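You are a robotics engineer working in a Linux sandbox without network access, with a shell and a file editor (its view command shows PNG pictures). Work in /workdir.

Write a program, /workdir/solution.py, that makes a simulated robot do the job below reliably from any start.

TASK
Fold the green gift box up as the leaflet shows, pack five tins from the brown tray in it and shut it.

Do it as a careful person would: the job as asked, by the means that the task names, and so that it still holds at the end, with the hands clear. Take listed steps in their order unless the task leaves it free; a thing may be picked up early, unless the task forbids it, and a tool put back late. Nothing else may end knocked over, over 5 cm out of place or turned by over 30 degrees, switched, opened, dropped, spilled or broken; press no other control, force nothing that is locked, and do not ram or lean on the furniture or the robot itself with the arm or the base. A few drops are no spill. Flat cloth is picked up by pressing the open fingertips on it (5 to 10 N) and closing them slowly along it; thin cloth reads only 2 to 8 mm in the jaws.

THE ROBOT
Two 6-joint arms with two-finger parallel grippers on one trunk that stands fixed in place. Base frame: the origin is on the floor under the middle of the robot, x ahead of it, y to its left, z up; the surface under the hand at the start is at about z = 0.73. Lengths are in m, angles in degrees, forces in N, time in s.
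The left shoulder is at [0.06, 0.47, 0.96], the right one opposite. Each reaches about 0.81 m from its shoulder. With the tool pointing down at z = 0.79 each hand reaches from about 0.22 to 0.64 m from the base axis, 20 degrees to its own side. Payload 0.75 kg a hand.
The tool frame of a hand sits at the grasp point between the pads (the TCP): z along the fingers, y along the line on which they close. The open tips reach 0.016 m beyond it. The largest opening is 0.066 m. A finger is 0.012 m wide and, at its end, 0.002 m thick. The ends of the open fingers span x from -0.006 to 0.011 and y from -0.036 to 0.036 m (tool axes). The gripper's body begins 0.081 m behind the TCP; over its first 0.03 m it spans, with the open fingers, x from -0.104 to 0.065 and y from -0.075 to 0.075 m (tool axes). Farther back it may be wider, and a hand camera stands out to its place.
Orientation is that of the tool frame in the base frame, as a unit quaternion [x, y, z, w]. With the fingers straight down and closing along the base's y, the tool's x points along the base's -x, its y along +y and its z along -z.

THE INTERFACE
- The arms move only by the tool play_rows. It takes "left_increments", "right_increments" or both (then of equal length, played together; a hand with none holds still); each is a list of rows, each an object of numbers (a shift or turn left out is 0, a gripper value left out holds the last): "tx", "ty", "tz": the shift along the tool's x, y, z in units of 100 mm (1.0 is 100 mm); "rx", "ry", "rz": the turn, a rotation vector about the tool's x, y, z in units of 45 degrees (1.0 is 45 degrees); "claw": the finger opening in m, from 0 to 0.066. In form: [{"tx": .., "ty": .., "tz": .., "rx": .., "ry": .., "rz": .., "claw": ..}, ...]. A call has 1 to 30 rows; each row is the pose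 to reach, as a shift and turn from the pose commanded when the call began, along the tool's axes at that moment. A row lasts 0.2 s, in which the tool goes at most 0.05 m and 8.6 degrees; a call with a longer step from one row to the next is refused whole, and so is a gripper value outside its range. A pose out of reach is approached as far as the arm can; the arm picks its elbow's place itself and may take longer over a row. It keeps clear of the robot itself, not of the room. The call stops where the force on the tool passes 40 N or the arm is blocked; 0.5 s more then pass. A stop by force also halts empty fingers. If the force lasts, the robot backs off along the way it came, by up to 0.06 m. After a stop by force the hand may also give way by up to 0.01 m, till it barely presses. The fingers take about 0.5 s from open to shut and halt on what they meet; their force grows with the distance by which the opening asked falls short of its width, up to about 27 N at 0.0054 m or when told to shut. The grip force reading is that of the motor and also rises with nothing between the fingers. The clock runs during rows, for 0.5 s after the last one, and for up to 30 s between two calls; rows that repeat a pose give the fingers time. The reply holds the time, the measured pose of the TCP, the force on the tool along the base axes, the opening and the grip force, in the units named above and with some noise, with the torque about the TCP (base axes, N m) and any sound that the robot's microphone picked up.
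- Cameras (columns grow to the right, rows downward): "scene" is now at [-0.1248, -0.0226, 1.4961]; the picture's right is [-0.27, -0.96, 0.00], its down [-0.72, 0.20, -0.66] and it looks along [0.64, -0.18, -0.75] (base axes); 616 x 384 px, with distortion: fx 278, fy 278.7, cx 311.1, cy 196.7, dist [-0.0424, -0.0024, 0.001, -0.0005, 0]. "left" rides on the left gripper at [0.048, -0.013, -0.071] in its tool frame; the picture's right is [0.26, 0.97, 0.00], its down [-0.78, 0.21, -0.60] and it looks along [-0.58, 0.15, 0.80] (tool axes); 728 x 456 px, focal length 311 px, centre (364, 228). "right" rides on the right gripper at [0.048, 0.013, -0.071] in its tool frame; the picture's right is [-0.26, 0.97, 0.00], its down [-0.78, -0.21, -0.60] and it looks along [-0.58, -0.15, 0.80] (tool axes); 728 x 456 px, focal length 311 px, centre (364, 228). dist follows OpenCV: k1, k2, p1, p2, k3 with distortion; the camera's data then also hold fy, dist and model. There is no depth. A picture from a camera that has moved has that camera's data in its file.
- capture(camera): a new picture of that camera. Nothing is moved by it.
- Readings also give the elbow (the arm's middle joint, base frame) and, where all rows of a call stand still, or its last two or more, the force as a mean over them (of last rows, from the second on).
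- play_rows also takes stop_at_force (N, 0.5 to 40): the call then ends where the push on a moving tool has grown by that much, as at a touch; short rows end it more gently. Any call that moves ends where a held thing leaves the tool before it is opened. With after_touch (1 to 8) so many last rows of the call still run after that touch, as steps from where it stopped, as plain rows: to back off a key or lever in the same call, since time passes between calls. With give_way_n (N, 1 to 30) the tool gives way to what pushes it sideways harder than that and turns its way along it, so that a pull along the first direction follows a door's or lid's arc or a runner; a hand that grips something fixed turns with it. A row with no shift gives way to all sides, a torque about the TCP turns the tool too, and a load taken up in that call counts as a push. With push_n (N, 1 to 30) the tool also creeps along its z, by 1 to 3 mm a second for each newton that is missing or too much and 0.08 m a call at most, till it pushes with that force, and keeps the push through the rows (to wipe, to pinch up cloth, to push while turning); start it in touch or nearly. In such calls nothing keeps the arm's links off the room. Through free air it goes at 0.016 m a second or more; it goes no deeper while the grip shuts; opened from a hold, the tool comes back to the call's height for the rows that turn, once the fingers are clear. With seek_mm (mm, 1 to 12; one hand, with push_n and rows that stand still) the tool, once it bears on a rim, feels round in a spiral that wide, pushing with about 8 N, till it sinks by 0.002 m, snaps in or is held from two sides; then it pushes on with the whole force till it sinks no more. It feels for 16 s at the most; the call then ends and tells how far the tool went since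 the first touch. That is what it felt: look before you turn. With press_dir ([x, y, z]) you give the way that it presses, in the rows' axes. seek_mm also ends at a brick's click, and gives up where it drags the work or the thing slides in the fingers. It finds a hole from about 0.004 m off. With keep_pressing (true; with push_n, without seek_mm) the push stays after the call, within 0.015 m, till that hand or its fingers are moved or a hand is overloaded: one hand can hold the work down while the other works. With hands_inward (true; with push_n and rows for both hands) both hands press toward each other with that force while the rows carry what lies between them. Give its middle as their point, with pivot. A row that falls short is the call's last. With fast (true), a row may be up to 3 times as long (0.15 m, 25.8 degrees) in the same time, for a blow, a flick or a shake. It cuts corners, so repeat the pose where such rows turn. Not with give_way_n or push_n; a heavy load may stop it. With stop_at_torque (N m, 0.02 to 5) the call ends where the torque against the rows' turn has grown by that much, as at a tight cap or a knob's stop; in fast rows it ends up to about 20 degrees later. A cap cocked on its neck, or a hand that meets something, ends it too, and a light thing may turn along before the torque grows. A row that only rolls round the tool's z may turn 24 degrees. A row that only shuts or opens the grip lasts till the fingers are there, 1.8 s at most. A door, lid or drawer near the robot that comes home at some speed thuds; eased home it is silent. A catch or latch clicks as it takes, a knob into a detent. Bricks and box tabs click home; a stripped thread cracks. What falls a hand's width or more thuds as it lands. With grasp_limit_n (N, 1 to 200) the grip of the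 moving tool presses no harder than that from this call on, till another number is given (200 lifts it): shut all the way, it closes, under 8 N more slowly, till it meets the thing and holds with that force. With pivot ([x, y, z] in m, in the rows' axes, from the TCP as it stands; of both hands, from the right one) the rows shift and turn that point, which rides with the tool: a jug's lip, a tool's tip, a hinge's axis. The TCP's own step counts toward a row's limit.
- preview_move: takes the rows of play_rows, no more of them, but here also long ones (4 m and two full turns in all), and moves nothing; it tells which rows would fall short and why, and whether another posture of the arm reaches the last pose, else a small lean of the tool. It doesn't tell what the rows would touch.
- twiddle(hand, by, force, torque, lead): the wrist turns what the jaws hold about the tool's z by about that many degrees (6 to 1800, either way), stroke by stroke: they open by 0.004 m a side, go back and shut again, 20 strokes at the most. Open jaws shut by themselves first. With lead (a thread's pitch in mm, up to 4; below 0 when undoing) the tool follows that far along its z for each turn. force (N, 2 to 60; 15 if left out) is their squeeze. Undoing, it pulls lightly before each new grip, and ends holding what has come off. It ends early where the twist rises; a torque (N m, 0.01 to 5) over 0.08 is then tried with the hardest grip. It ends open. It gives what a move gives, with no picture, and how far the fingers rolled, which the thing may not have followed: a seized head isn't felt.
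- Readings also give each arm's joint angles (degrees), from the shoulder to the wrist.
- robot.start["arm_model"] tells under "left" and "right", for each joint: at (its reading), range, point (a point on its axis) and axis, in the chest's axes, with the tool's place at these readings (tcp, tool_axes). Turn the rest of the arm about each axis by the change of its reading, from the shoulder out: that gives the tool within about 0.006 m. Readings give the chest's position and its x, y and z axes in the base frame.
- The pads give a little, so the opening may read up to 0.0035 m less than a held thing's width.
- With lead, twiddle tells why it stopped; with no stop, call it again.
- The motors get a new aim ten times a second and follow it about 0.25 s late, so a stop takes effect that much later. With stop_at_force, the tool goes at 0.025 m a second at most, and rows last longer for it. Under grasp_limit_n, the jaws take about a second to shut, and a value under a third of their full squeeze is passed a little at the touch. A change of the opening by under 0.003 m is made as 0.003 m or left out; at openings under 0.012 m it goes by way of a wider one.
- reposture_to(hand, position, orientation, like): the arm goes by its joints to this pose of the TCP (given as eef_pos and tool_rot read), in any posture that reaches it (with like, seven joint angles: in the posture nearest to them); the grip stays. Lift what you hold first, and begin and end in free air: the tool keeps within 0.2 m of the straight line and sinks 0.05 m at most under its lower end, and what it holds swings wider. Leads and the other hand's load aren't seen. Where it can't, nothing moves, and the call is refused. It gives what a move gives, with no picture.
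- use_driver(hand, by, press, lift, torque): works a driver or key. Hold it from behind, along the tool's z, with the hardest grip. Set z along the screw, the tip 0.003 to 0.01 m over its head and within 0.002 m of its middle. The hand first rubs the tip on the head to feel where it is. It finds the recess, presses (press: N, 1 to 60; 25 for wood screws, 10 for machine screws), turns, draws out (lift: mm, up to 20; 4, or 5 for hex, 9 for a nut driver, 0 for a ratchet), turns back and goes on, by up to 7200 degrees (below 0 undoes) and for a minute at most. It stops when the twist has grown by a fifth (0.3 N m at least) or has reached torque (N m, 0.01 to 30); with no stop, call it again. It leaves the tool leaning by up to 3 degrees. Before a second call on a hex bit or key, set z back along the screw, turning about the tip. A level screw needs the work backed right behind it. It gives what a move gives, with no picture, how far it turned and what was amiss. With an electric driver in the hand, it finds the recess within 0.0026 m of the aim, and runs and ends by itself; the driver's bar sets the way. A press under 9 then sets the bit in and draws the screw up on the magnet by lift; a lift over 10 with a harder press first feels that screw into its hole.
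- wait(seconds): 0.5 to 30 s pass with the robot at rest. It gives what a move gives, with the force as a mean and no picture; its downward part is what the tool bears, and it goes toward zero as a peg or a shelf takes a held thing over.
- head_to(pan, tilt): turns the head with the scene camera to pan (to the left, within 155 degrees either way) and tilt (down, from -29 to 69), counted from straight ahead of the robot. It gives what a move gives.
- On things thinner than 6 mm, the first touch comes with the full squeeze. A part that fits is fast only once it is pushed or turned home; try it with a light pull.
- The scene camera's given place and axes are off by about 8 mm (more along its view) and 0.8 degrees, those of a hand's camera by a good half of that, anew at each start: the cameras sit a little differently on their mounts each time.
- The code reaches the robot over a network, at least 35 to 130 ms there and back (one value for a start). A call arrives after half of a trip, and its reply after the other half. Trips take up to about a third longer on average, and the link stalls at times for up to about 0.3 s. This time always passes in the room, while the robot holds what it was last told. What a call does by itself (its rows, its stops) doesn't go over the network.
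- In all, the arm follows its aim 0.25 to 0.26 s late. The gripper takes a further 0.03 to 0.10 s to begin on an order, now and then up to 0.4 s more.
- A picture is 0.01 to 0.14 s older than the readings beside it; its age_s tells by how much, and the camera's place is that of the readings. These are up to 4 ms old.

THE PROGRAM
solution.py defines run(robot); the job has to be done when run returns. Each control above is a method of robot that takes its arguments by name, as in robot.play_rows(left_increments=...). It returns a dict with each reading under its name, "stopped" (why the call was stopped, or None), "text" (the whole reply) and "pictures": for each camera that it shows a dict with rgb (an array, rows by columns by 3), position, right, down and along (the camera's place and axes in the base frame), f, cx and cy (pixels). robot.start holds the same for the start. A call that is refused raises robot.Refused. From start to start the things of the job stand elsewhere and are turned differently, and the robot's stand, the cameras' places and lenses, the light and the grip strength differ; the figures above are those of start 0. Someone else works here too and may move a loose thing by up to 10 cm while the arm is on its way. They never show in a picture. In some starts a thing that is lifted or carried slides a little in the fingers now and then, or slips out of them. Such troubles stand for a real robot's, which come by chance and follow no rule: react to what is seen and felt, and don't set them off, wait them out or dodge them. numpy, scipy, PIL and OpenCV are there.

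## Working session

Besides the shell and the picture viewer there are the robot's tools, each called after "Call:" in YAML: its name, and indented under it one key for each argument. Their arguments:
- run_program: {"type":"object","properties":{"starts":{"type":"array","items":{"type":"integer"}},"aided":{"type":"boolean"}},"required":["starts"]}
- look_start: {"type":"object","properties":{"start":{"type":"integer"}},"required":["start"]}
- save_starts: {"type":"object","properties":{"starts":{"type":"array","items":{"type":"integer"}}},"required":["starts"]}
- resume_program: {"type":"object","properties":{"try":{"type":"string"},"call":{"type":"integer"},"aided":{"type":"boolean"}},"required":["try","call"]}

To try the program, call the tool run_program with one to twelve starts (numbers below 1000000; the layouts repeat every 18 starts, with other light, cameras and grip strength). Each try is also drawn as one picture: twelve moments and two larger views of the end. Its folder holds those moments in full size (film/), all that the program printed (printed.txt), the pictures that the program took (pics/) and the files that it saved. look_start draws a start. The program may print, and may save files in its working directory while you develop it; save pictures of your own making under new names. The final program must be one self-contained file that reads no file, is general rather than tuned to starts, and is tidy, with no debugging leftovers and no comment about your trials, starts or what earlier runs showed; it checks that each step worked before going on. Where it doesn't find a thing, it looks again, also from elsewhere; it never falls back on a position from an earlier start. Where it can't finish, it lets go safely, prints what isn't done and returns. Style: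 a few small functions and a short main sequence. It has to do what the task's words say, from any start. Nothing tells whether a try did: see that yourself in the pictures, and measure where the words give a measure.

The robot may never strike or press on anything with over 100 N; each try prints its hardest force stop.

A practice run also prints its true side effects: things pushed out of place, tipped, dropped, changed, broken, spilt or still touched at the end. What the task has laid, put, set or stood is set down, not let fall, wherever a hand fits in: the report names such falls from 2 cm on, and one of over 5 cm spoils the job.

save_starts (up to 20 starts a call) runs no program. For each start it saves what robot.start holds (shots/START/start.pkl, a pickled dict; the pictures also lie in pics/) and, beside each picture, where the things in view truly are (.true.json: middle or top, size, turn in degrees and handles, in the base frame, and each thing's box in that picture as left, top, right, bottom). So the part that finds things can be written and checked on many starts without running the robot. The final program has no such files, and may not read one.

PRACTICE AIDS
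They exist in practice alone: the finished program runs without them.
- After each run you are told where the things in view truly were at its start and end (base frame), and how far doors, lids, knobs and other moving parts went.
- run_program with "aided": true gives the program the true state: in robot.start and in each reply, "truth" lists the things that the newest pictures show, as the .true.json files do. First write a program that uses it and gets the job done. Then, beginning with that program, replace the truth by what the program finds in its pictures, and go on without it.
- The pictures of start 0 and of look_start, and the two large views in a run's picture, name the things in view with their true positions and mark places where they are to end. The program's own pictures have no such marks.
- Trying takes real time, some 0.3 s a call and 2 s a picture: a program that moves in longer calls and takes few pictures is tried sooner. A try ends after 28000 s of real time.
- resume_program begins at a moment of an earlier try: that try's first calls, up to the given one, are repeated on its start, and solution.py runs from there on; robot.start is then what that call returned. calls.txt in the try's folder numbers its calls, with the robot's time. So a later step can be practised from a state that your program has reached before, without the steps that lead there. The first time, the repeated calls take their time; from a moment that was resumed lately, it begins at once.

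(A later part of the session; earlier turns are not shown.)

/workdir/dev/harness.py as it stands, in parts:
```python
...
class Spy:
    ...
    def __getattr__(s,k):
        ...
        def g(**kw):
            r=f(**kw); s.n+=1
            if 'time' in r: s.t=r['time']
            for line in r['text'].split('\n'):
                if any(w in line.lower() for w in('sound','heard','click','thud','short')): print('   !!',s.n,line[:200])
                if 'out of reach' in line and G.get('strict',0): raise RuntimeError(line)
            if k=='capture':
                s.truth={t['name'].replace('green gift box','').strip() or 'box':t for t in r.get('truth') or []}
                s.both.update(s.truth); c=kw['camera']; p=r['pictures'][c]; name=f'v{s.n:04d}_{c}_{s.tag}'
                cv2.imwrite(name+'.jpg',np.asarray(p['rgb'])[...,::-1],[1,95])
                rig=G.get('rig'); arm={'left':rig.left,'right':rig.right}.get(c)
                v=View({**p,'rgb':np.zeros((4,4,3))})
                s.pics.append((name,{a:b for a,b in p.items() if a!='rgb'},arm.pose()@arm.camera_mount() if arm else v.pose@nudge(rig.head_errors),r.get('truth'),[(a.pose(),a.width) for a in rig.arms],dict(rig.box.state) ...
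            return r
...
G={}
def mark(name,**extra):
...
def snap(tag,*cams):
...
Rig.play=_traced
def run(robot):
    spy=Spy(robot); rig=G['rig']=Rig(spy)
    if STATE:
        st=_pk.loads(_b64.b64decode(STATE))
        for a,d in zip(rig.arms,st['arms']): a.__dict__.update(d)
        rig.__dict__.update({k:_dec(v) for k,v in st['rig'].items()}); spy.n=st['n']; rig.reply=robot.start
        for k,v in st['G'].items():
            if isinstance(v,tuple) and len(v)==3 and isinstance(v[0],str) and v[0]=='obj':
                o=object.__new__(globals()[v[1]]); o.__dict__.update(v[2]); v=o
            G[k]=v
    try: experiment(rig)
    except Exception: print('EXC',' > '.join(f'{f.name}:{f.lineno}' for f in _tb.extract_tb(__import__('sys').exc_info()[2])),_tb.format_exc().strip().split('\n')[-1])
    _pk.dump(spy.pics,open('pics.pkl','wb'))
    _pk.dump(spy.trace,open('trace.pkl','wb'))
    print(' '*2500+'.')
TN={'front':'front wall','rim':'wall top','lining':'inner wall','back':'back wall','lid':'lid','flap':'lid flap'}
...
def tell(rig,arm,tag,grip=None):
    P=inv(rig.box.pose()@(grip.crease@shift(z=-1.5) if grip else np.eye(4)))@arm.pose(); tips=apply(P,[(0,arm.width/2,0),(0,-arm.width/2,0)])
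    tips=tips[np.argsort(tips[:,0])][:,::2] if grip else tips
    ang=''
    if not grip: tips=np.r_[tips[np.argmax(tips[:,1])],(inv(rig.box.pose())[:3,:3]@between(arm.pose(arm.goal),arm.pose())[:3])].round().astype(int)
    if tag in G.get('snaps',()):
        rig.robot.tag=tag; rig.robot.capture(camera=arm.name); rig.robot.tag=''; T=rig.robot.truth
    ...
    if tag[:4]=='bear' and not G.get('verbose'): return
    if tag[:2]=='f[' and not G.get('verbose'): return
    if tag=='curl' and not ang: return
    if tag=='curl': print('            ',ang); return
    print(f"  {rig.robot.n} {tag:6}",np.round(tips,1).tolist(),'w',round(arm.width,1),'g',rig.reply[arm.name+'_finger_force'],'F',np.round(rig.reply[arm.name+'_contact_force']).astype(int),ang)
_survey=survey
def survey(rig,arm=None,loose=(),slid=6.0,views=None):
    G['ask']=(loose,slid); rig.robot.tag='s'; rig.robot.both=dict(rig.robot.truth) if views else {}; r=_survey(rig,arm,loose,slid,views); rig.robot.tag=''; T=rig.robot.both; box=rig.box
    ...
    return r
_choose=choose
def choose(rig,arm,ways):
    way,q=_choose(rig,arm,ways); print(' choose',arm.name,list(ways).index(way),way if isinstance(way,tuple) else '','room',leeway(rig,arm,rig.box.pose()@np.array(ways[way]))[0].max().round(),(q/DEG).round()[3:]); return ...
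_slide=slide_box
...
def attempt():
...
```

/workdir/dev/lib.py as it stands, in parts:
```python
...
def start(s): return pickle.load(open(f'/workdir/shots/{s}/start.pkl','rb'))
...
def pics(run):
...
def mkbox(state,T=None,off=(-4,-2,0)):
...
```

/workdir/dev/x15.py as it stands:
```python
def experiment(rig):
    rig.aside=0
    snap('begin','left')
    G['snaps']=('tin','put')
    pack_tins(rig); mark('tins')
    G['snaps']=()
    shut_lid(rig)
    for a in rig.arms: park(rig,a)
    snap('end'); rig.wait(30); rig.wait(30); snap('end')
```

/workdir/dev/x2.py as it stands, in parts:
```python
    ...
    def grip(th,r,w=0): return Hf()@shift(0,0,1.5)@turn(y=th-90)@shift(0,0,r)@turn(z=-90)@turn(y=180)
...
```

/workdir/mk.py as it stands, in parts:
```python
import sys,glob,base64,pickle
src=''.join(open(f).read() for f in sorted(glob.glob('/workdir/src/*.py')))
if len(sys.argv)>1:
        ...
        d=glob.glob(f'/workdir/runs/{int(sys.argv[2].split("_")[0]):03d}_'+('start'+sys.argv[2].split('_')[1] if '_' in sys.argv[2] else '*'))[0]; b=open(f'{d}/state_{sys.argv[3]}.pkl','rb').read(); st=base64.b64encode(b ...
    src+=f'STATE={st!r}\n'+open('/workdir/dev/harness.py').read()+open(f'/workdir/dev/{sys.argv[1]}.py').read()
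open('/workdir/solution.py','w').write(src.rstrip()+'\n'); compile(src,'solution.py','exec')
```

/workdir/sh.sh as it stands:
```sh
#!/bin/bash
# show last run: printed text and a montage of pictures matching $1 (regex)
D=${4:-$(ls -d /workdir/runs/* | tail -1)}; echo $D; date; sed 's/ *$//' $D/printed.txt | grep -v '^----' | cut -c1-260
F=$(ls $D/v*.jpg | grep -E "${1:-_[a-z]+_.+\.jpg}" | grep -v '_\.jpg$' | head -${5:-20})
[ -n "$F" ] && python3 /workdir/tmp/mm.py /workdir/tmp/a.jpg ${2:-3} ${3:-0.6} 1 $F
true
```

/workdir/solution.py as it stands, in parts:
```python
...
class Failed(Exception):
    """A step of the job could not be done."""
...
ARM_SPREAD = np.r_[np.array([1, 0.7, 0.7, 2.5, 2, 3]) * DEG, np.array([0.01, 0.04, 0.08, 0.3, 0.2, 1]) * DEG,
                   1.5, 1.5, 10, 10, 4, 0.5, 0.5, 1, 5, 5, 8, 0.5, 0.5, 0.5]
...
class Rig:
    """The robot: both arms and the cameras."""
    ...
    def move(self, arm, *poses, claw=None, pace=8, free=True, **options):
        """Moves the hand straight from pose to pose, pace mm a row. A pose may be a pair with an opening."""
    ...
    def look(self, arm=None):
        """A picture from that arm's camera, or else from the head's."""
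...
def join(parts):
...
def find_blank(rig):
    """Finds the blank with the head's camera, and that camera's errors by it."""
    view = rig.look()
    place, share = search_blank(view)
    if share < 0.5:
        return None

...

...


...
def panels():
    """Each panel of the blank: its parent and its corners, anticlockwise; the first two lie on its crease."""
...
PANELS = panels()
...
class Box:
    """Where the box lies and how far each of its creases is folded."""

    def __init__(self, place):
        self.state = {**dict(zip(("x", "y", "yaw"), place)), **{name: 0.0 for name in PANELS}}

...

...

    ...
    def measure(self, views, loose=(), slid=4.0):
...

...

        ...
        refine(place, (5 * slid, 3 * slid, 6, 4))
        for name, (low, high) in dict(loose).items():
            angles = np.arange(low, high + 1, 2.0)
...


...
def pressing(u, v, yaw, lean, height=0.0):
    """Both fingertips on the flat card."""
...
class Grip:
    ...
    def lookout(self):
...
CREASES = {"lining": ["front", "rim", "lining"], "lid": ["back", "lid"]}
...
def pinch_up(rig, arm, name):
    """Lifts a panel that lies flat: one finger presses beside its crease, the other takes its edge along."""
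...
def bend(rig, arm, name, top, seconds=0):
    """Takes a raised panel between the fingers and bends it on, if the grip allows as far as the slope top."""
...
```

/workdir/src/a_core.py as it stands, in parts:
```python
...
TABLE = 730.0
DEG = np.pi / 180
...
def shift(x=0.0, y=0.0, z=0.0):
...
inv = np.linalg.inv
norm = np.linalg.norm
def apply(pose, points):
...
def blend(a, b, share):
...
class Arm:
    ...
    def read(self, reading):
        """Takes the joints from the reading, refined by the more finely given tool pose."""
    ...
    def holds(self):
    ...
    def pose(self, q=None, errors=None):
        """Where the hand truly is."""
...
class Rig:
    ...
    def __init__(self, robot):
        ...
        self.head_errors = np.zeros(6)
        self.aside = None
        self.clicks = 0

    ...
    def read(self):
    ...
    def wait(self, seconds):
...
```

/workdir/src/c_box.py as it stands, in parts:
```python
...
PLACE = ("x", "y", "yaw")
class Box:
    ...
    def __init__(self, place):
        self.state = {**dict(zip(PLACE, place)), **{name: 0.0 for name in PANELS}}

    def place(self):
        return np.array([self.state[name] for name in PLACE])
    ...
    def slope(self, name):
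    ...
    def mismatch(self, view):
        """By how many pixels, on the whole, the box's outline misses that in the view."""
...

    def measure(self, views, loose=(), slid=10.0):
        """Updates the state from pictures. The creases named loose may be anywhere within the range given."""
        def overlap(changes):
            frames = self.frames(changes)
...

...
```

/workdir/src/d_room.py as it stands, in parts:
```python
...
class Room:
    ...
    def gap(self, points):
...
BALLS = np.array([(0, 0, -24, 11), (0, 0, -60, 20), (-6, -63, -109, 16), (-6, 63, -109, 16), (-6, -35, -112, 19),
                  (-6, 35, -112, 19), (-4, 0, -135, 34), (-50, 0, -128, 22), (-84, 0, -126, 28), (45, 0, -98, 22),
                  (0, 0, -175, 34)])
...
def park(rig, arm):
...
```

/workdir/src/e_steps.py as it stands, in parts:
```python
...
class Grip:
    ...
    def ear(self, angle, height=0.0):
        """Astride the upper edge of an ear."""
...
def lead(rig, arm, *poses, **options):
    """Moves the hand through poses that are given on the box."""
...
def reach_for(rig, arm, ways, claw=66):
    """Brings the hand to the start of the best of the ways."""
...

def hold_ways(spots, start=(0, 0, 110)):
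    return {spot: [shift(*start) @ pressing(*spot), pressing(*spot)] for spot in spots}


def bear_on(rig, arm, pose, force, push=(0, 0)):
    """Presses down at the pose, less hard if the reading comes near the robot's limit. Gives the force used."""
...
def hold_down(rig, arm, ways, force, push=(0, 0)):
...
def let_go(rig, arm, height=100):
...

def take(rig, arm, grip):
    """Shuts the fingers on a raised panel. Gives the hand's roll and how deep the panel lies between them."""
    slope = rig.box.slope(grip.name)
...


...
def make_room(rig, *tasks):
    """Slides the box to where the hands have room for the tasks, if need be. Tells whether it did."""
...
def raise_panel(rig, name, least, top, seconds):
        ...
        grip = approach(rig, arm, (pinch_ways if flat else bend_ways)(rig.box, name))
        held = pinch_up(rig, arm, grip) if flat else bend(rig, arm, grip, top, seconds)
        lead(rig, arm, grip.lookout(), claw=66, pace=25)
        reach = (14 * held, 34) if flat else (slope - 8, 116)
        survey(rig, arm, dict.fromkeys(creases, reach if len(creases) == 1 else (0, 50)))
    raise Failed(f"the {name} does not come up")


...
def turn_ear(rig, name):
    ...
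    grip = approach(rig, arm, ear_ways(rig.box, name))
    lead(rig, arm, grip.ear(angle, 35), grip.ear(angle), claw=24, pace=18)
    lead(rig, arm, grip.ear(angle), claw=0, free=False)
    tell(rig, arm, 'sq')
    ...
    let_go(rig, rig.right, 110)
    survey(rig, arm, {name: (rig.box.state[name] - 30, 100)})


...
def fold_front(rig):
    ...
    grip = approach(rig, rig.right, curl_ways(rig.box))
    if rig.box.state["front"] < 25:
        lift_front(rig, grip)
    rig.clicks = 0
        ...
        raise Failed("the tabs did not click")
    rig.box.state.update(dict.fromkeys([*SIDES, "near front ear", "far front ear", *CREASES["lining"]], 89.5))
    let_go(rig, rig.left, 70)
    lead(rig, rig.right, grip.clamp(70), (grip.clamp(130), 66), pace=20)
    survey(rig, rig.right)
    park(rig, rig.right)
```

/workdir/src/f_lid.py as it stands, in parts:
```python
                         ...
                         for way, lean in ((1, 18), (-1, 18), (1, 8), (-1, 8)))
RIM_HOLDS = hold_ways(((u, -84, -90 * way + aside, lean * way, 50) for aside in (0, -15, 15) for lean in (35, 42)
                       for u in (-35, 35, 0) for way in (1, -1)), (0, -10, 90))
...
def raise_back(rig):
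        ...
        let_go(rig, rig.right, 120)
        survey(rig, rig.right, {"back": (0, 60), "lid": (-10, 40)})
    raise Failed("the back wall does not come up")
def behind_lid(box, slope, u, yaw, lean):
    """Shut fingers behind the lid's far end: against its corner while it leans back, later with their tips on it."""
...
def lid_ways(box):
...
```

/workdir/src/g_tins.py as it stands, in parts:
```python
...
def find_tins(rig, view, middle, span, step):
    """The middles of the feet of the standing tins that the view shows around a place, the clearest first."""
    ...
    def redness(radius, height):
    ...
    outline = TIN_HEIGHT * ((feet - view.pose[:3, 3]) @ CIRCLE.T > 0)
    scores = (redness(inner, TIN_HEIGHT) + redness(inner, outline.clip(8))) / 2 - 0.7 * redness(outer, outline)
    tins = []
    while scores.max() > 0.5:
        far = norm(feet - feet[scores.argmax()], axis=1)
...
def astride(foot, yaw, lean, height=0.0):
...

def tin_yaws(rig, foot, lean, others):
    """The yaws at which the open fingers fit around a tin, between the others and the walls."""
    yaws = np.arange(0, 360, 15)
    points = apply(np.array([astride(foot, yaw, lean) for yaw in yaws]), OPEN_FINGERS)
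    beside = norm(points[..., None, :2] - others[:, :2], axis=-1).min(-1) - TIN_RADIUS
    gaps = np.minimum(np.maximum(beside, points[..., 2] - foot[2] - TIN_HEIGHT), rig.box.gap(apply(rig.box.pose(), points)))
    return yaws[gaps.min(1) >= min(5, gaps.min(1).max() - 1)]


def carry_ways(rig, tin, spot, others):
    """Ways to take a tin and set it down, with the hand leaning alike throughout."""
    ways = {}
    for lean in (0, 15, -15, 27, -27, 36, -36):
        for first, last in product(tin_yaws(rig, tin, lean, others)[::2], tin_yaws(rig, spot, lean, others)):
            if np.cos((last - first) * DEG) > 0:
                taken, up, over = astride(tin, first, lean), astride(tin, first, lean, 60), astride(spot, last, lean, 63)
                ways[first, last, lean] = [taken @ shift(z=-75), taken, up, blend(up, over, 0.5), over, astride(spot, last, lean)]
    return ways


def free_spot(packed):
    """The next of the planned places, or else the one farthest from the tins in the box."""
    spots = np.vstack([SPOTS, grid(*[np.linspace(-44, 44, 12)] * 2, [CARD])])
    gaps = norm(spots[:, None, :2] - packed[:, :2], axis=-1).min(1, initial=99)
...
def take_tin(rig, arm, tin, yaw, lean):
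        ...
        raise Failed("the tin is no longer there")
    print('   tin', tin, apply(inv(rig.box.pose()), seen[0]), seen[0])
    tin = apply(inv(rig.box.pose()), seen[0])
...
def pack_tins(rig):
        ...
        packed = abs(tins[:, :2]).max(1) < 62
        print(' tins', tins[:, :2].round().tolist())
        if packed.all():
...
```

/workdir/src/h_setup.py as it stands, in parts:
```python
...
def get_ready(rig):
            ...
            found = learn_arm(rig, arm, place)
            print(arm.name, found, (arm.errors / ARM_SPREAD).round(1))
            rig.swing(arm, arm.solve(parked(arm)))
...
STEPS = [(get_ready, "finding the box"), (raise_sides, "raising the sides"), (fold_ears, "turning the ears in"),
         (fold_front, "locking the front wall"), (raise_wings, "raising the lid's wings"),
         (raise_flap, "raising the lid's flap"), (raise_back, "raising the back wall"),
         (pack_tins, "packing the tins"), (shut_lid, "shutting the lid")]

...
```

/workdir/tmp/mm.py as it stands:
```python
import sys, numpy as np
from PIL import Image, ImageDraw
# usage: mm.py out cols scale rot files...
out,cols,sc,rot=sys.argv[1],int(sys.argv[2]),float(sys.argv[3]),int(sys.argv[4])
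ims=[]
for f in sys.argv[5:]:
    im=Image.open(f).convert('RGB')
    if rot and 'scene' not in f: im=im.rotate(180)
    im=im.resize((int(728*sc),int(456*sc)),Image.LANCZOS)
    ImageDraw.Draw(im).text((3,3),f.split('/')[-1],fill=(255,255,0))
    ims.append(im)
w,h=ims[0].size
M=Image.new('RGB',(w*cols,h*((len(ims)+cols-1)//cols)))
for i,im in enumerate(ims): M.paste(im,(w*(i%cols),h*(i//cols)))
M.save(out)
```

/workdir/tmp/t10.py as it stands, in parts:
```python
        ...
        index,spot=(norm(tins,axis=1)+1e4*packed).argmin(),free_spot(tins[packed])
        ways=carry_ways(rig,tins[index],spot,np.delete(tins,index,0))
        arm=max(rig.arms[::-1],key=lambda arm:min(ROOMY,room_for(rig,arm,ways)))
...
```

View /workdir/tmp/a.jpg

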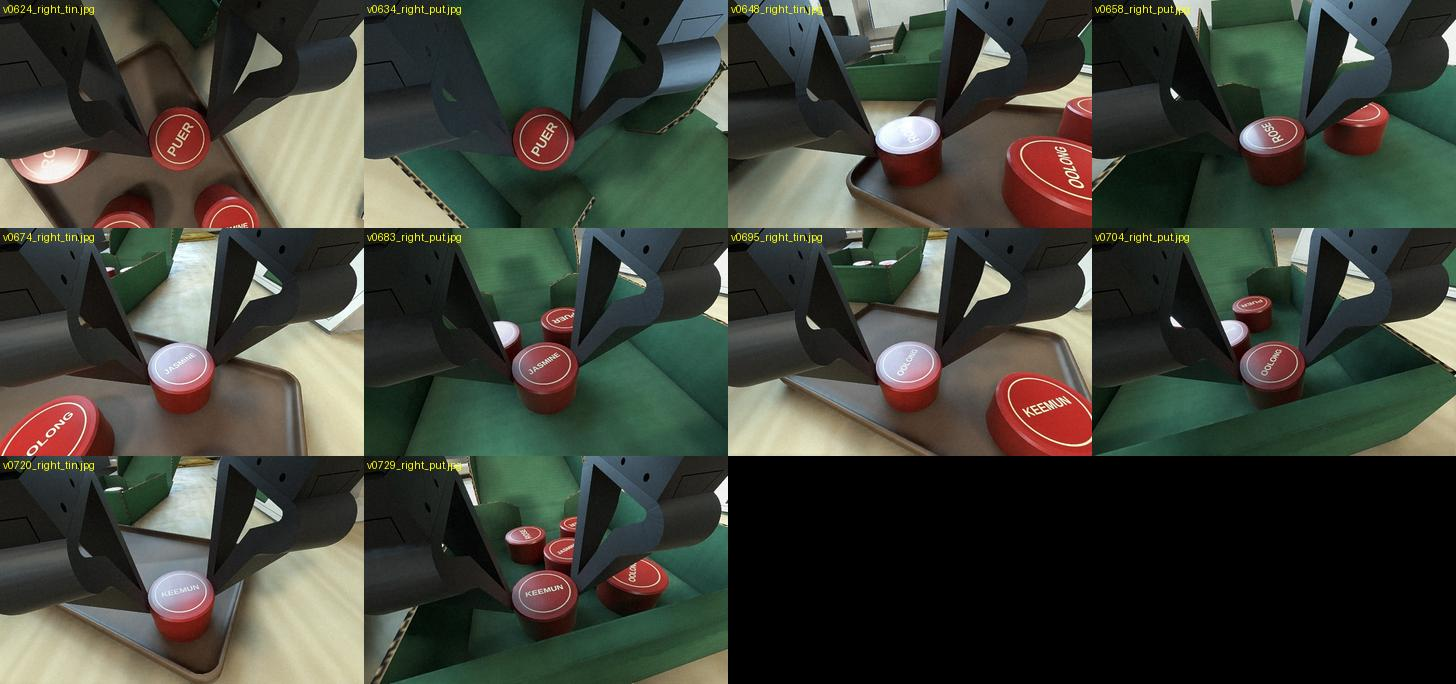

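View /workdir/runs/052_start15/film.png

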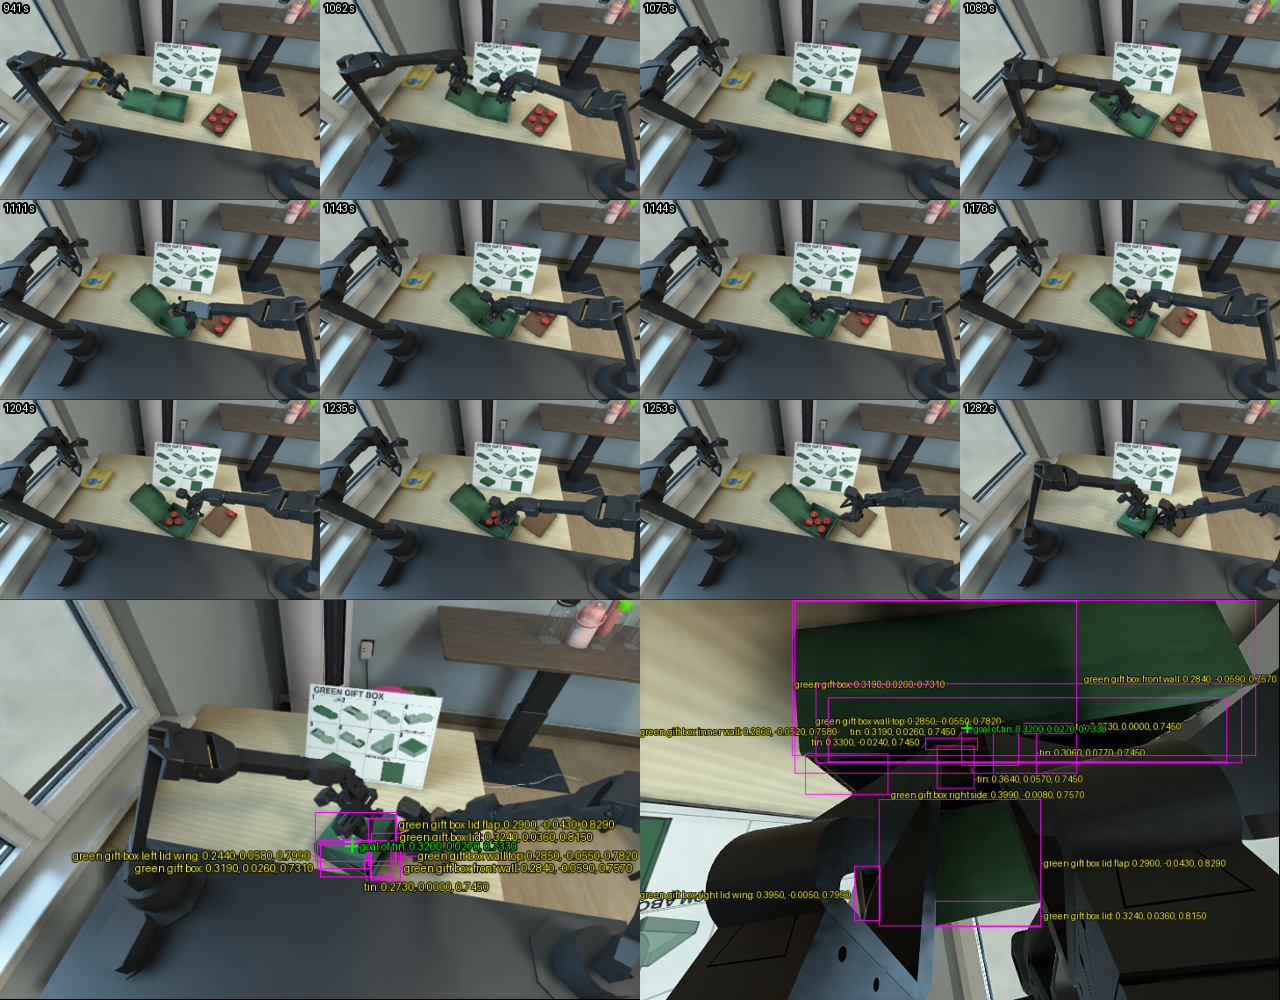

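```bash
cd /workdir && cat > tmp/ed.py <<'E'
def sub(f,a,b):
    f=f if '/' in f else __import__('glob').glob(f'/workdir/src/{f}_*.py')[0]
    s=open(f).read(); assert s.count(a)==1,(f,a,s.count(a)); open(f,'w').write(s.replace(a,b))
def fn(name,new):
    "replace a top-level function"
    import glob,re
    for f in glob.glob('/workdir/src/*.py'):
        s=open(f).read(); m=re.search(r'^def '+name+r'\(.*?(?=\n\n\n|\n*\Z)',s,re.S|re.M)
        if m: open(f,'w').write(s[:m.start()]+new.strip('\n')+s[m.end():]); return
    raise KeyError(name)
E
python3 - <<'E'
exec(open('/workdir/tmp/ed.py').read())
sub('f','''RIM_HOLDS = hold_ways(((u, -84, -90 * way + aside, lean * way, 50) for aside in (0, -15, 15) for lean in (35, 42)''','''RIM_HOLDS = hold_ways(((u, -87, -90 * way + aside, lean * way, 50) for aside in (0, -15, 15) for lean in (35, 42)''')
fn('shut_lid','''
def lower_lid(rig):
    """One hand pushes the lid over. The other holds the front wall down and then tucks the flap in."""
    (left, right), slope = rig.arms, rig.box.slope("lid")
    held = hold_down(rig, right, RIM_HOLDS, 14)
    way = reach_for(rig, left, lid_ways(rig.box), claw=10)

    def push(*slopes):
        lead(rig, left, *[behind_lid(rig.box, each, *way) for each in slopes], free=False)
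        tell(rig, left, 'l')
        tell(rig, right, 'lid')

    lead(rig, left, shift(y=25) @ behind_lid(rig.box, slope, *way), claw=10, pace=15)
    push(*np.linspace(slope, 143, 12))
    lead(rig, right, shift(z=8) @ held, shift(0, -24, 17) @ held, free=False)
    push(152, 162)
    lead(rig, right, shift(0, 9, 17) @ held, free=False, pace=5)
    tell(rig, right, 'lid')
    push(166)
    push(170)
    lead(rig, right, shift(0, -20, 25) @ held, shift(0, -40, 100) @ held, free=False, pace=15)
    push(175)
    bear_on(rig, left, behind_lid(rig.box, 180, *way), 14)
    tell(rig, left, 'lid')
    rig.wait(25)
    let_go(rig, left)
    tell(rig, left, 'lid')


def shut_lid(rig):
    make_room(rig, (rig.right, RIM_HOLDS), (rig.left, lid_ways(rig.box)))
    lower_lid(rig)
''')
sub('g','''    scores = (redness(inner, TIN_HEIGHT) + redness(inner, outline.clip(8))) / 2 - 0.7 * redness(outer, outline)
''','''    scores = (redness(inner, TIN_HEIGHT) + redness(inner, outline.clip(8))) / 2 - 0.7 * redness(outer, outline)
    scores += 0.25 * (feet[:, 2] > TABLE)
''')
fn('tin_yaws','''
def tin_yaws(rig, foot, lean, others):
    """The yaws at which the open hand fits around a tin, between the other tins and the walls, with the room there."""
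    yaws = np.arange(0, 360, 15)
    poses = np.array([astride(foot, yaw, lean) for yaw in yaws])
    points, radii = apply(poses, np.vstack([OPEN_FINGERS, BALLS[1:, :3]])), np.r_[0 * OPEN_FINGERS[:, 0], BALLS[1:, 3] * 1.4 - 8]
    beside = norm(points[..., None, :2] - others[:, :2], axis=-1).min(-1) - TIN_RADIUS
    gaps = np.minimum(np.maximum(beside, points[..., 2] - foot[2] - TIN_HEIGHT), rig.box.gap(apply(rig.box.pose(), points)))
    return dict(zip(yaws.tolist(), (gaps - radii).min(1)))
''')
fn('carry_ways','''
def carry_ways(rig, tin, spot, others):
    """Ways to take a tin and set it down, with the hand leaning alike throughout."""
    rooms = {}
    for lean in (0, -15, 15, -27, 27, -36, -44):
        takes, puts = (tin_yaws(rig, foot, lean, others) for foot in (tin, spot))
        rooms.update({(first, last, lean): min(takes[first], puts[last])
                      for first, last in product(list(takes)[::2], puts) if np.cos((last - first) * DEG) > 0})
    ways, enough = {}, min(4, np.percentile(list(rooms.values()), 90))
    for first, last, lean in (way for way in rooms if rooms[way] >= enough):
        taken, up, over = astride(tin, first, lean), astride(tin, first, lean, 60), astride(spot, last, lean, 63)
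        ways[first, last, lean] = [taken @ shift(z=-75), taken, up, blend(up, over, 0.5), over, astride(spot, last, lean)]
    return ways
''')
open('/workdir/dev/x16.py','w').write('''def experiment(rig):
    rig.aside=0
    G['snaps']=('lid',)
    shut_lid(rig)
    rig.box.state.update(back=90,lid=90)
    for a in rig.arms: park(rig,a)
    snap('end'); rig.wait(30); rig.wait(30); snap('end')
''')
E
(python3 -W ignore tmp/t10.py 0 1 4 5 7 > tmp/o1 & python3 -W ignore tmp/t10.py 9 11 12 13 > tmp/o2; wait; cat tmp/o1 tmp/o2); python3 mk.py x16 51 back
```

```text
0 | back -46>13 [332  59  -5] r 4 [120  60 -36] r 7 [ 90  90 -36] r 10 [ 90  75 -27] r 13 [120  90 -27] r 15 [ 90  75 -15] 2
1 | back -131>12 [315  78   2] l 4 [300   0 -27] r 5 [ 90  90 -36] r 8 [ 90  75 -27] r 11 [ 90  75 -27] r 15 [ 60  90 -27] 2
4 | back -125>12 [315  78   7] | slide 2 l 3 [300   0 -36] r 5 [ 90  90 -36] r 8 [ 90  75 -27] r 10 [ 90  75 -27] r 14 [ 90  75 -15] 2
5 | back -168>4 [315 125  25] l 8 [270 225 -15] l 8 [270 180 -27] | slide -3 r -3 [ 60  75 -27] l 5 [270 315 -36] r 7 [ 60  75 -27] 2
7 | back -115>7 [315 107   5] l 9 [300   0 -27] | slide 1 l 3 [300  15 -27] r 4 [ 90  75 -27] r 6 [ 90  75 -27] r 10 [ 30  75 -27] 2
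9 | back -77>5 [315 125  15] l 12 [300   0 -27] l 7 [270 180 -36] | slide -1>2 [315 116   5] | slide 2 l 3 [300 270 -36] r 5 [ 90  75 -27] r 11 [ 90  75 -27] 2
11 | back -133>11 [323  78  12] | slide 1 r 1 [ 90  45 -36] r 4 [ 60  75 -27] r 7 [ 60  75 -27] r 6 [ 30  75 -27] r 14 [ 60  75 -27] 3
12 | back -60>6 [349  96  -3] l 4 [330  30 -44] l 5 [270 180 -36] | slide 2>7 [315  88   5] r 7 [ 90  75 -27] r 9 [ 90  75 -27] r 14 [ 90  75 -15] 2
13 | back -12>17 [315  23 -18] r 9 [ 90  75 -27] r 10 [ 90  90 -27] r 15 [ 90  75 -15] r 13 [ 30  75 -15] r 19 [ 60  75 -15] 2
resume 051_start15 597
```

Call:
resume_program:
  try: "051_start15"
  call: 597
  aided: true

```text
start 15: the program ran to its end; ended at 1201 s after 37 calls; force stops 0; side effects: none; picture: runs/053_start15/film.png
truly, at the start (base frame, m): green gift box middle [0.392, 0.157, 0.731], turned -4.0 degrees; tin middle [0.371, -0.242, 0.749], turned 58.0 degrees; green gift box inside top [0.392, 0.159, 0.733], turned -4.0 degrees; tin middle [0.374, -0.171, 0.749], turned 83.0 degrees; tin middle [0.435, -0.209, 0.749], turned 33.0 degrees; tin middle [0.311, -0.203, 0.749], turned 108.0 degrees; tin middle [0.432, -0.281, 0.749], turned 8.0 degrees; brown tray middle [0.388, -0.216, 0.737], turned 58.0 degrees; green gift box front wall middle [0.383, 0.041, 0.731], turned to -0.0 degrees (shut 90.0, open 0.0); green gift box wall top middle [0.381, 0.012, 0.731], turned to -0.0 degrees (shut 90.0, open 0.0); green gift box left front ear middle [0.272, 0.048, 0.731], turned to -0.0 degrees (shut 90.0, open 0.0); green gift box inner wall middle [0.379, -0.015, 0.731], turned to 0.0 degrees (shut 90.0, open 0.0); green gift box left side middle [0.28, 0.165, 0.731], turned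 to 0.0 degrees (shut 90.0, open 0.0); green gift box right front ear middle [0.495, 0.032, 0.731], turned to -0.0 degrees (shut 90.0, open 0.0); green gift box right side middle [0.503, 0.149, 0.731], turned to 0.0 degrees (shut 90.0, open 0.0); green gift box back wall middle [0.4, 0.274, 0.731], turned to -0.0 degrees (shut 90.0, open 0.0)
truly, at the end (base frame, m): tin middle [0.371, -0.242, 0.749], turned 58.0 degrees; tin middle [0.374, -0.171, 0.749], turned 83.0 degrees; tin middle [0.435, -0.209, 0.749], turned 33.0 degrees; tin middle [0.311, -0.203, 0.749], turned 108.0 degrees; tin middle [0.432, -0.281, 0.749], turned 8.0 degrees; yellow t-shirt middle [0.583, 0.685, 0.741], its own corners (two of the hem, then the upper outer ends) [[0.693, 0.713, 0.743], [0.692, 0.637, 0.738], [0.613, 0.619, 0.739], [0.612, 0.748, 0.741]], the middle of its top edge [0.695, 0.69, 0.739], 28% lying open
truly, parts that move: green gift box front wall turns from 90 (shut) to 0 (open) degrees: -0 at the start, -0 to 89.5 on the way, 89.5 at the end; green gift box wall top turns from 90 (shut) to 0 (open) degrees: -0 at the start, -0 to 83.5 on the way, 83.5 at the end; green gift box left front ear turns from 90 (shut) to 0 (open) degrees: -0 at the start, -0 to -0 on the way, -0 at the end; green gift box inner wall turns from 90 (shut) to 0 (open) degrees: 0 at the start, 0 to 95.6 on the way, 95.6 at the end; green gift box left side turns from 90 (shut) to 0 (open) degrees: 0 at the start, 0 to 89.4 on the way, 89.4 at the end; green gift box right front ear turns from 90 (shut) to 0 (open) degrees: -0 at the start, -0 to -0 on the way, -0 at the end; green gift box right side turns from 90 (shut) to 0 (open) degrees: 0 at the start, 0 to 89.4 on the way, 89.4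 at the end; green gift box back wall turns from 90 (shut) to 0 (open) degrees: -0 at the start, -0 to -0 on the way, -0 at the end
                                                                                                                                                                                                                                                                                                                                                                                                                                                                                                                                                                                                                                                                                                                                                                                                                                                                                                                                                                                                                                                                                                                                                                                                                                                                                                                                                                                                                                                                                                                                                                                                                                                                                                                                                                                                                                                                                                                                                                                                                                                                                                                                                                                                                                                                                                                                                            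                                                                                                                                                                                                                                      .
```

```bash
cd /workdir && ./sh.sh '_(lid|end)' 4 0.5
```

```text
/workdir/runs/053_start15
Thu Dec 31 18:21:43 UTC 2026
 choose right 5 (0, -87, 90, -35, 50) room 18.0 [ 37.  42. -68.]
 600 see [421.   59.7  -3.4] err [-3.  -1.3  0.6] mis [0.1 0.4] lid=2/-1
 choose left 6 (30, 90, 32) room 8.0 [-36.  65. -66.]
  609 l      [38, -22, 141, 3, 4, -1] w 9.2 g 0.0 F [-9 10  2]
  610 lid    [8, -88, 55, -2, -2, -1] w 19.7 g 0.1 F [-2 -2 10] lid=52
  612 l      [39, -51, 105, 5, 3, 4] w 9.4 g 0.7 F [-9 11  7]
  613 lid    [-8, -111, 76, 2, 0, 4] w 19.9 g 0.0 F [ 7  4 -7] lid=67 flap=79 fbe=90
  615 lid    [-8, -82, 74, 2, -4, 1] w 19.8 g 0.1 F [ -9 -11   1] lid=70 flap=125
  616 l      [41, -52, 94, 7, 5, 2] w 9.4 g 0.2 F [-9 12  6]
  617 lid    [-7, -83, 70, 3, -5, -3] w 19.9 g 0.2 F [-8 -9  0] lid=73 flap=121
  618 l      [45, -54, 88, 11, 6, 6] w 9.2 g 0.1 F [-9 13 10]
  619 lid    [-4, -86, 67, 6, -9, -6] w 19.9 g 0.4 F [-6 -9 -1] lid=76 flap=119
  621 l      [36, -63, 69, 2, -1, 0] w 9.2 g 0.0 F [-6  6  4]
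  622 lid    [7, -124, 157, -2, 3, 1] w 19.9 g 0.0 F [ 0  1 -7] lid=85 flap=94
  625 lid    [22, -59, 51, -3, 3, -5] w 9.1 g 0.2 F [-10  10  15] lid=92 flap=89
  628 lid    [23, -60, 150, 0, -1, -1] w 9.2 g 0.0 F [ 0 -1 -6] lid=89 flap=90
631 end None None None
634 end None None None
                                                                                                                                                                                                                                                                    
```

View /workdir/tmp/a.jpg

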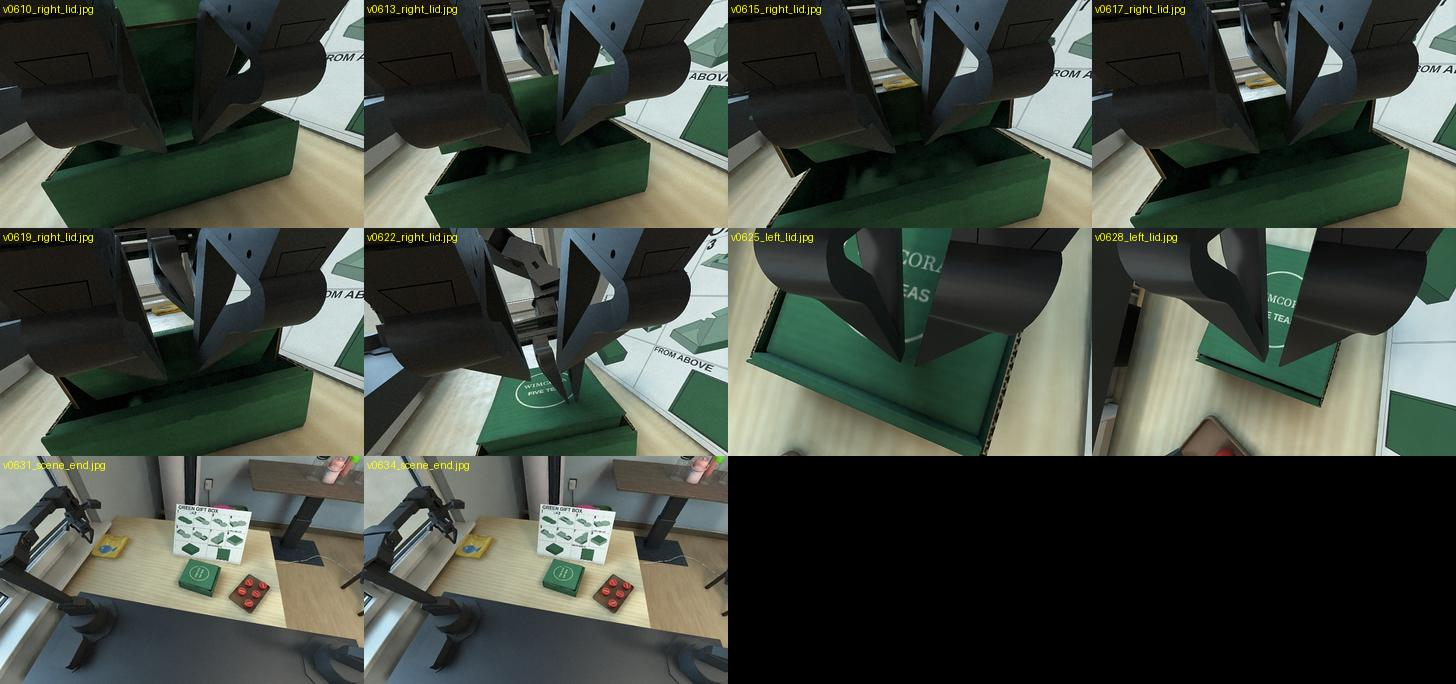

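```bash
cd /workdir && cat > tmp/t9.py <<'E'
exec(open('/workdir/dev/lib.py').read())
P=pics('053'); ims=[]
for n in (610,613,615,619,622,628):
    p=P[n]; v=p['load'](); b=mkbox(p['state']); T=p['T']
    print(n,{k:(apply(inv(b.pose()),np.array(T[k]['centre'])*1000).round().tolist(),T[k].get('now')) for k in('box','wall top','back wall','lid','lid flap') if k in T})
b=mkbox(P[628]['state']); b.state.update(back=90,lid=90); V=[P[n]['load']() for n in (628,631)]
b.measure(V,{'lid':(40,96)}); print(b.place(),b.state['lid'],b.state['back'],[b.mismatch(v) for v in V])
E
python3 -W ignore tmp/t9.py
```

```text
610 {'box': ([3.0, 1.0, 5.0], None), 'wall top': ([2.0, -89.0, 52.0], 83.5), 'lid': ([4.0, 21.0, 108.0], 51.7), 'lid flap': ([3.0, -64.0, 144.0], 81.3)}
613 {'box': ([8.0, -13.0, 1.0], None), 'wall top': ([2.0, -102.0, 52.0], 83.5), 'lid': ([8.0, -2.0, 84.0], 67.4), 'lid flap': ([3.0, -94.0, 100.0], 78.7)}
615 {'box': ([8.0, -11.0, 1.0], None), 'wall top': ([2.0, -100.0, 52.0], 83.5), 'lid': ([8.0, -1.0, 81.0], 69.6), 'lid flap': ([3.0, -77.0, 91.0], 124.6)}
619 {'box': ([15.0, -9.0, 2.0], None), 'wall top': ([7.0, -97.0, 52.0], 83.5), 'lid': ([15.0, -2.0, 72.0], 75.7), 'lid flap': ([9.0, -79.0, 73.0], 119.4)}
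622 {'box': ([10.0, -8.0, 1.0], None), 'wall top': ([-0.0, -96.0, 52.0], 83.5), 'lid': ([10.0, -3.0, 59.0], 84.8), 'lid flap': ([0.0, -89.0, 46.0], 93.9)}
628 {'box': ([6.0, -4.0, 2.0], None), 'wall top': ([-4.0, -93.0, 52.0], 83.5), 'lid': ([7.0, 3.0, 57.0], 89.3), 'lid flap': ([-3.0, -84.0, 41.0], 89.5)}
[424.2  53.1  -9.4] 92.02745008509385 84.37243682189911 [np.float64(0.0963855421686747), np.float64(0.6713286713286714)]
```

```bash
cd /workdir && python3 - <<'E'
exec(open('/workdir/tmp/ed.py').read())
sub('c','''        self.state = {**dict(zip(PLACE, place)), **{name: 0.0 for name in PANELS}}
''','''        self.state = {**dict(zip(PLACE, place)), **{name: 0.0 for name in PANELS}}
        self.loose = {}
''')
sub('c','''    """Where the box lies and how far each of its creases is folded."""''','''    """Where the box lies and how far each of its creases is folded.

    Creases that have been worked on since the last look are loose: they may be anywhere within a range.
    """''')
sub('c','''    def measure(self, views, loose=(), slid=10.0):
        """Updates the state from pictures. The creases named loose may be anywhere within the range given."""
''','''    def measure(self, views, slid):
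        """Updates the state from pictures, where the box may have slid by about so much."""
        loose = self.loose

''')
sub('c',"in dict(loose).items()","in loose.items()")
fn('survey','''
def survey(rig, arm=None, slid=6.0):
    """Measures the box with the head's camera and that arm's. Gives the head's view."""
    views = [rig.look(each) for each in dict.fromkeys((arm, None))]
    for size in (slid, 25, 50):
        rig.box.measure(views, size)
        rig.misses = [rig.box.mismatch(view) for view in views]
        if max(rig.misses) < 2:
            break
    rig.box.loose = {}
    return views[-1]
''')
sub('e','''        held = pinch_up(rig, arm, grip) if flat else bend(rig, arm, grip, top, seconds)
        lead(rig, arm, grip.lookout(), claw=66, pace=25)
        reach = (14 * held, 34) if flat else (slope - 8, 116)
        survey(rig, arm, dict.fromkeys(creases, reach if len(creases) == 1 else (0, 50)))
''','''        rig.box.loose = dict.fromkeys(creases, (max(slope - 8, 0), 116) if len(creases) == 1 else (0, 50))
        held = pinch_up(rig, arm, grip) if flat else bend(rig, arm, grip, top, seconds)
        lead(rig, arm, grip.lookout(), claw=66, pace=25)
        if flat and len(creases) == 1:
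            rig.box.loose[name] = 14 * held, 34
        survey(rig, arm)
''')
sub('e','''    lead(rig, arm, grip.ear(angle, 35), grip.ear(angle), claw=24, pace=18)
''','''    rig.box.loose = {name: (0, 100)}
    lead(rig, arm, grip.ear(angle, 35), grip.ear(angle), claw=24, pace=18)
''')
sub('e','''    survey(rig, arm, {name: (rig.box.state[name] - 30, 100)})''','''    rig.box.loose = {name: (rig.box.state[name] - 30, 100)}
    survey(rig, arm)''')
sub('e','''    if rig.box.state["front"] < 25:
''','''    rig.box.loose = {"front": (0, 90), "rim": (0, 90), "lining": (0, 100)}
    if rig.box.state["front"] < 25:
''')
sub('e','''*CREASES["lining"]], 89.5))
''','''*CREASES["lining"]], 89.5))
    rig.box.loose = {}
''')
sub('f','''        take(rig, arm, grip)
        if arm.holds():''','''        rig.box.loose = {"back": (0, 60), "lid": (-10, 40)}
        take(rig, arm, grip)
        if arm.holds():''')
sub('f','''survey(rig, rig.right, {"back": (0, 60), "lid": (-10, 40)})''','survey(rig, rig.right)')
sub('g','''        view = rig.look()
        survey(rig, views=[view])
        tins = find_tins(rig, view, (420, 0), (240, 520), 4)''','''        tins = find_tins(rig, survey(rig), (420, 0), (240, 520), 4)''')
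fn('lower_lid','''
def lower_lid(rig):
    """One hand pushes the lid over. The other holds the front wall down and then tucks the flap in."""
    left, right = rig.arms
    held = hold_down(rig, right, RIM_HOLDS, 14)
    way = reach_for(rig, left, lid_ways(rig.box), claw=10)
    slope, frame = rig.box.slope("lid"), rig.box.pose()

    def push(*slopes):
        rig.move(left, *[frame @ behind_lid(rig.box, each, *way) for each in slopes], free=False)
        tell(rig, left, 'l')
        tell(rig, right, 'lid')

    lead(rig, left, shift(0, 25) @ behind_lid(rig.box, slope, *way), claw=10, pace=15)
    push(*np.linspace(slope, 149, 12))
    lead(rig, right, shift(z=8) @ held, shift(0, -32, 14) @ held, free=False)
    push(156, 163)
    rig.box.state.update(back=90, lid=71)
    rig.box.loose = {"lid": (60, 78)}
    survey(rig, right)
    lead(rig, right, shift(0, 7, 17) @ held, free=False, pace=5)
    tell(rig, right, 'lid')
    push(167, 171, 171)
    lead(rig, right, shift(0, -20, 25) @ held, shift(0, -40, 100) @ held, free=False, pace=15)
    push(176)
    bear_on(rig, left, inv(rig.box.pose()) @ frame @ behind_lid(rig.box, 180, *way), 16)
    tell(rig, left, 'lid')
    rig.wait(25)
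    let_go(rig, left)
''')
fn('shut_lid','''
def shut_lid(rig):
    for _ in range(4):
        make_room(rig, (rig.right, RIM_HOLDS), (rig.left, lid_ways(rig.box)))
        with attempt():
            lower_lid(rig)
        stand_back(rig)
        rig.wait(20)
        view = rig.look()
        rig.box.state.update(back=89, lid=89)
        rig.box.measure([view], 10)
        print('  shut?', rig.box.mismatch(view), rig.box.slope("lid"))
        if rig.box.mismatch(view) < 1.5 and rig.box.slope("lid") > 173:
            return
        rig.box.state.update(back=55, lid=45)
        rig.box.loose = {"back": (10, 90), "lid": (0, 90)}
        survey(rig)
    raise Failed("the lid does not stay shut")
''')
sub('e','''def take(rig, arm, grip):''','''def stand_back(rig):
    """Lets go of everything and takes both hands away, the higher one first."""
    for arm in sorted(rig.arms, key=lambda arm: -arm.pose()[2, 3]):
        pose = arm.pose()
        height = pose[2, 3] - TABLE
        with attempt():
            if height < 100:
                rig.move(arm, shift(z=5) @ pose, claw=min(arm.width + 14, 66), free=False, grasp_limit_n=200)
        for level in (110, 170, 250):
            with attempt():
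                if height < level:
                    rig.move(arm, shift(z=level - height) @ pose, pace=20, free=False)
        with attempt():
            park(rig, arm)


def take(rig, arm, grip):''')
s=open('src/h_setup.py').read()
s=s[:s.index('def run(robot)')]+'''def carry_out(rig, step):
    """Tries the step up to four times, with a fresh look at the box after each setback."""
    for _ in range(4):
        try:
            if rig.box and rig.box.loose:
                look_over(rig)
            step(rig)
            return True
        except (Failed, rig.robot.Refused) as why:
            print("Setback:", why)
            stand_back(rig)
    return False


def run(robot):
    rig = Rig(robot)
    for number, (step, _) in enumerate(STEPS):
        if not carry_out(rig, step):
            print("Not done:", ", ".join(name for _, name in STEPS[number:]))
            return
    print("The box is folded, packed and shut.")
'''
open('src/h_setup.py','w').write(s)
sub('e','''def hold_ways(''','''def look_over(rig):
    """Surveys the box with a hand above the loose panels."""
    u, v, _ = np.mean([apply(rig.box.frame(name), PANELS[name][1]).mean(0) for name in rig.box.loose], 0)
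    reach_for(rig, rig.left, {way: [pressing(u, v, *way) @ shift(z=-190)]
                              for way in product(range(0, 360, 45), (15, 0, -15, 30))})
    survey(rig, rig.left, 12)


def hold_ways(''')
sub('a',"        self.aside = None\n","        self.aside = self.box = self.room = None\n")
s=open('dev/harness.py').read()
a=s.index('def survey('); b=s.index('_choose=choose')
s=s[:a]+'''def survey(rig,arm=None,slid=6.0):
    loose=dict(rig.box.loose); G['ask']=(loose,slid); rig.robot.tag='s'; rig.robot.both={}; r=_survey(rig,arm,slid); rig.robot.tag=''; T=rig.robot.both; box=rig.box
    b=T.get('box'); e=b and box.place()-[b['centre'][0]*1000,b['centre'][1]*1000,b['yaw']]
    if b: e=e-G.setdefault('off',e)
    ang=' '.join(f"{k}={box.state[k]:.0f}/{T.get(TN[k],{}).get('now',np.nan):.0f}" for k in TN if k in loose or abs(box.state[k]-T.get(TN[k],{}).get('now',box.state[k]))>5)
    odd=max(rig.misses)>1.5 or (b and abs(e).max()>2.5)
    print(('' if ang or odd else '.')+f' {rig.robot.n} see',box.place().round(),*(('err',e,'mis',np.array(rig.misses)) if odd else ()),ang)
    return r
'''+s[b:]
s=s.replace("dict(rig.box.state) if hasattr(rig,'box') else None","dict(rig.box.state) if rig.box else None")
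s=s.replace("print(' choose',arm.name","print('. choose',arm.name").replace('print(f"  {rig.robot.n} {tag:6}"','print(f".  {rig.robot.n} {tag:6}"')
s+='''_stand=stand_back
def stand_back(rig):
    snap('back','left','right','scene'); _stand(rig)
'''
open('dev/harness.py','w').write(s)
open('dev/all.py','w').write('''def experiment(rig):
    for i,(step,name) in enumerate(STEPS):
        if i<G.get('next',0): continue
        if not carry_out(rig,step): print('NOT DONE',name); break
        mark(step.__name__.split('_')[1],next=i+1)
    snap('end')
''')
sub('h',"print(arm.name, found, (arm.errors / ARM_SPREAD).round(1))","print(arm.name, found, abs(arm.errors / ARM_SPREAD).max().round(1))")
sub('g',"    print('   tin', tin,","    print('.   tin', tin,")
sub('g',"print(' tins',","print('. tins',")
E
cat > br.sh <<'E'
#!/bin/bash
# brief log of runs given by number
for n in "$@"; do D=$(ls -d /workdir/runs/$(printf %03d $n)_*); for d in $D; do echo "== $d"; sed 's/ *$//' $d/printed.txt | grep -v '^----' | grep -v '^\.' | grep -v '^ *\.$' | cut -c1-200; done; done; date
E
chmod +x br.sh; python3 mk.py all; python3 -m pyflakes solution.py 2>&1 | grep -v redefin | head
```

```text
python3.13: No module named pyflakes
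```

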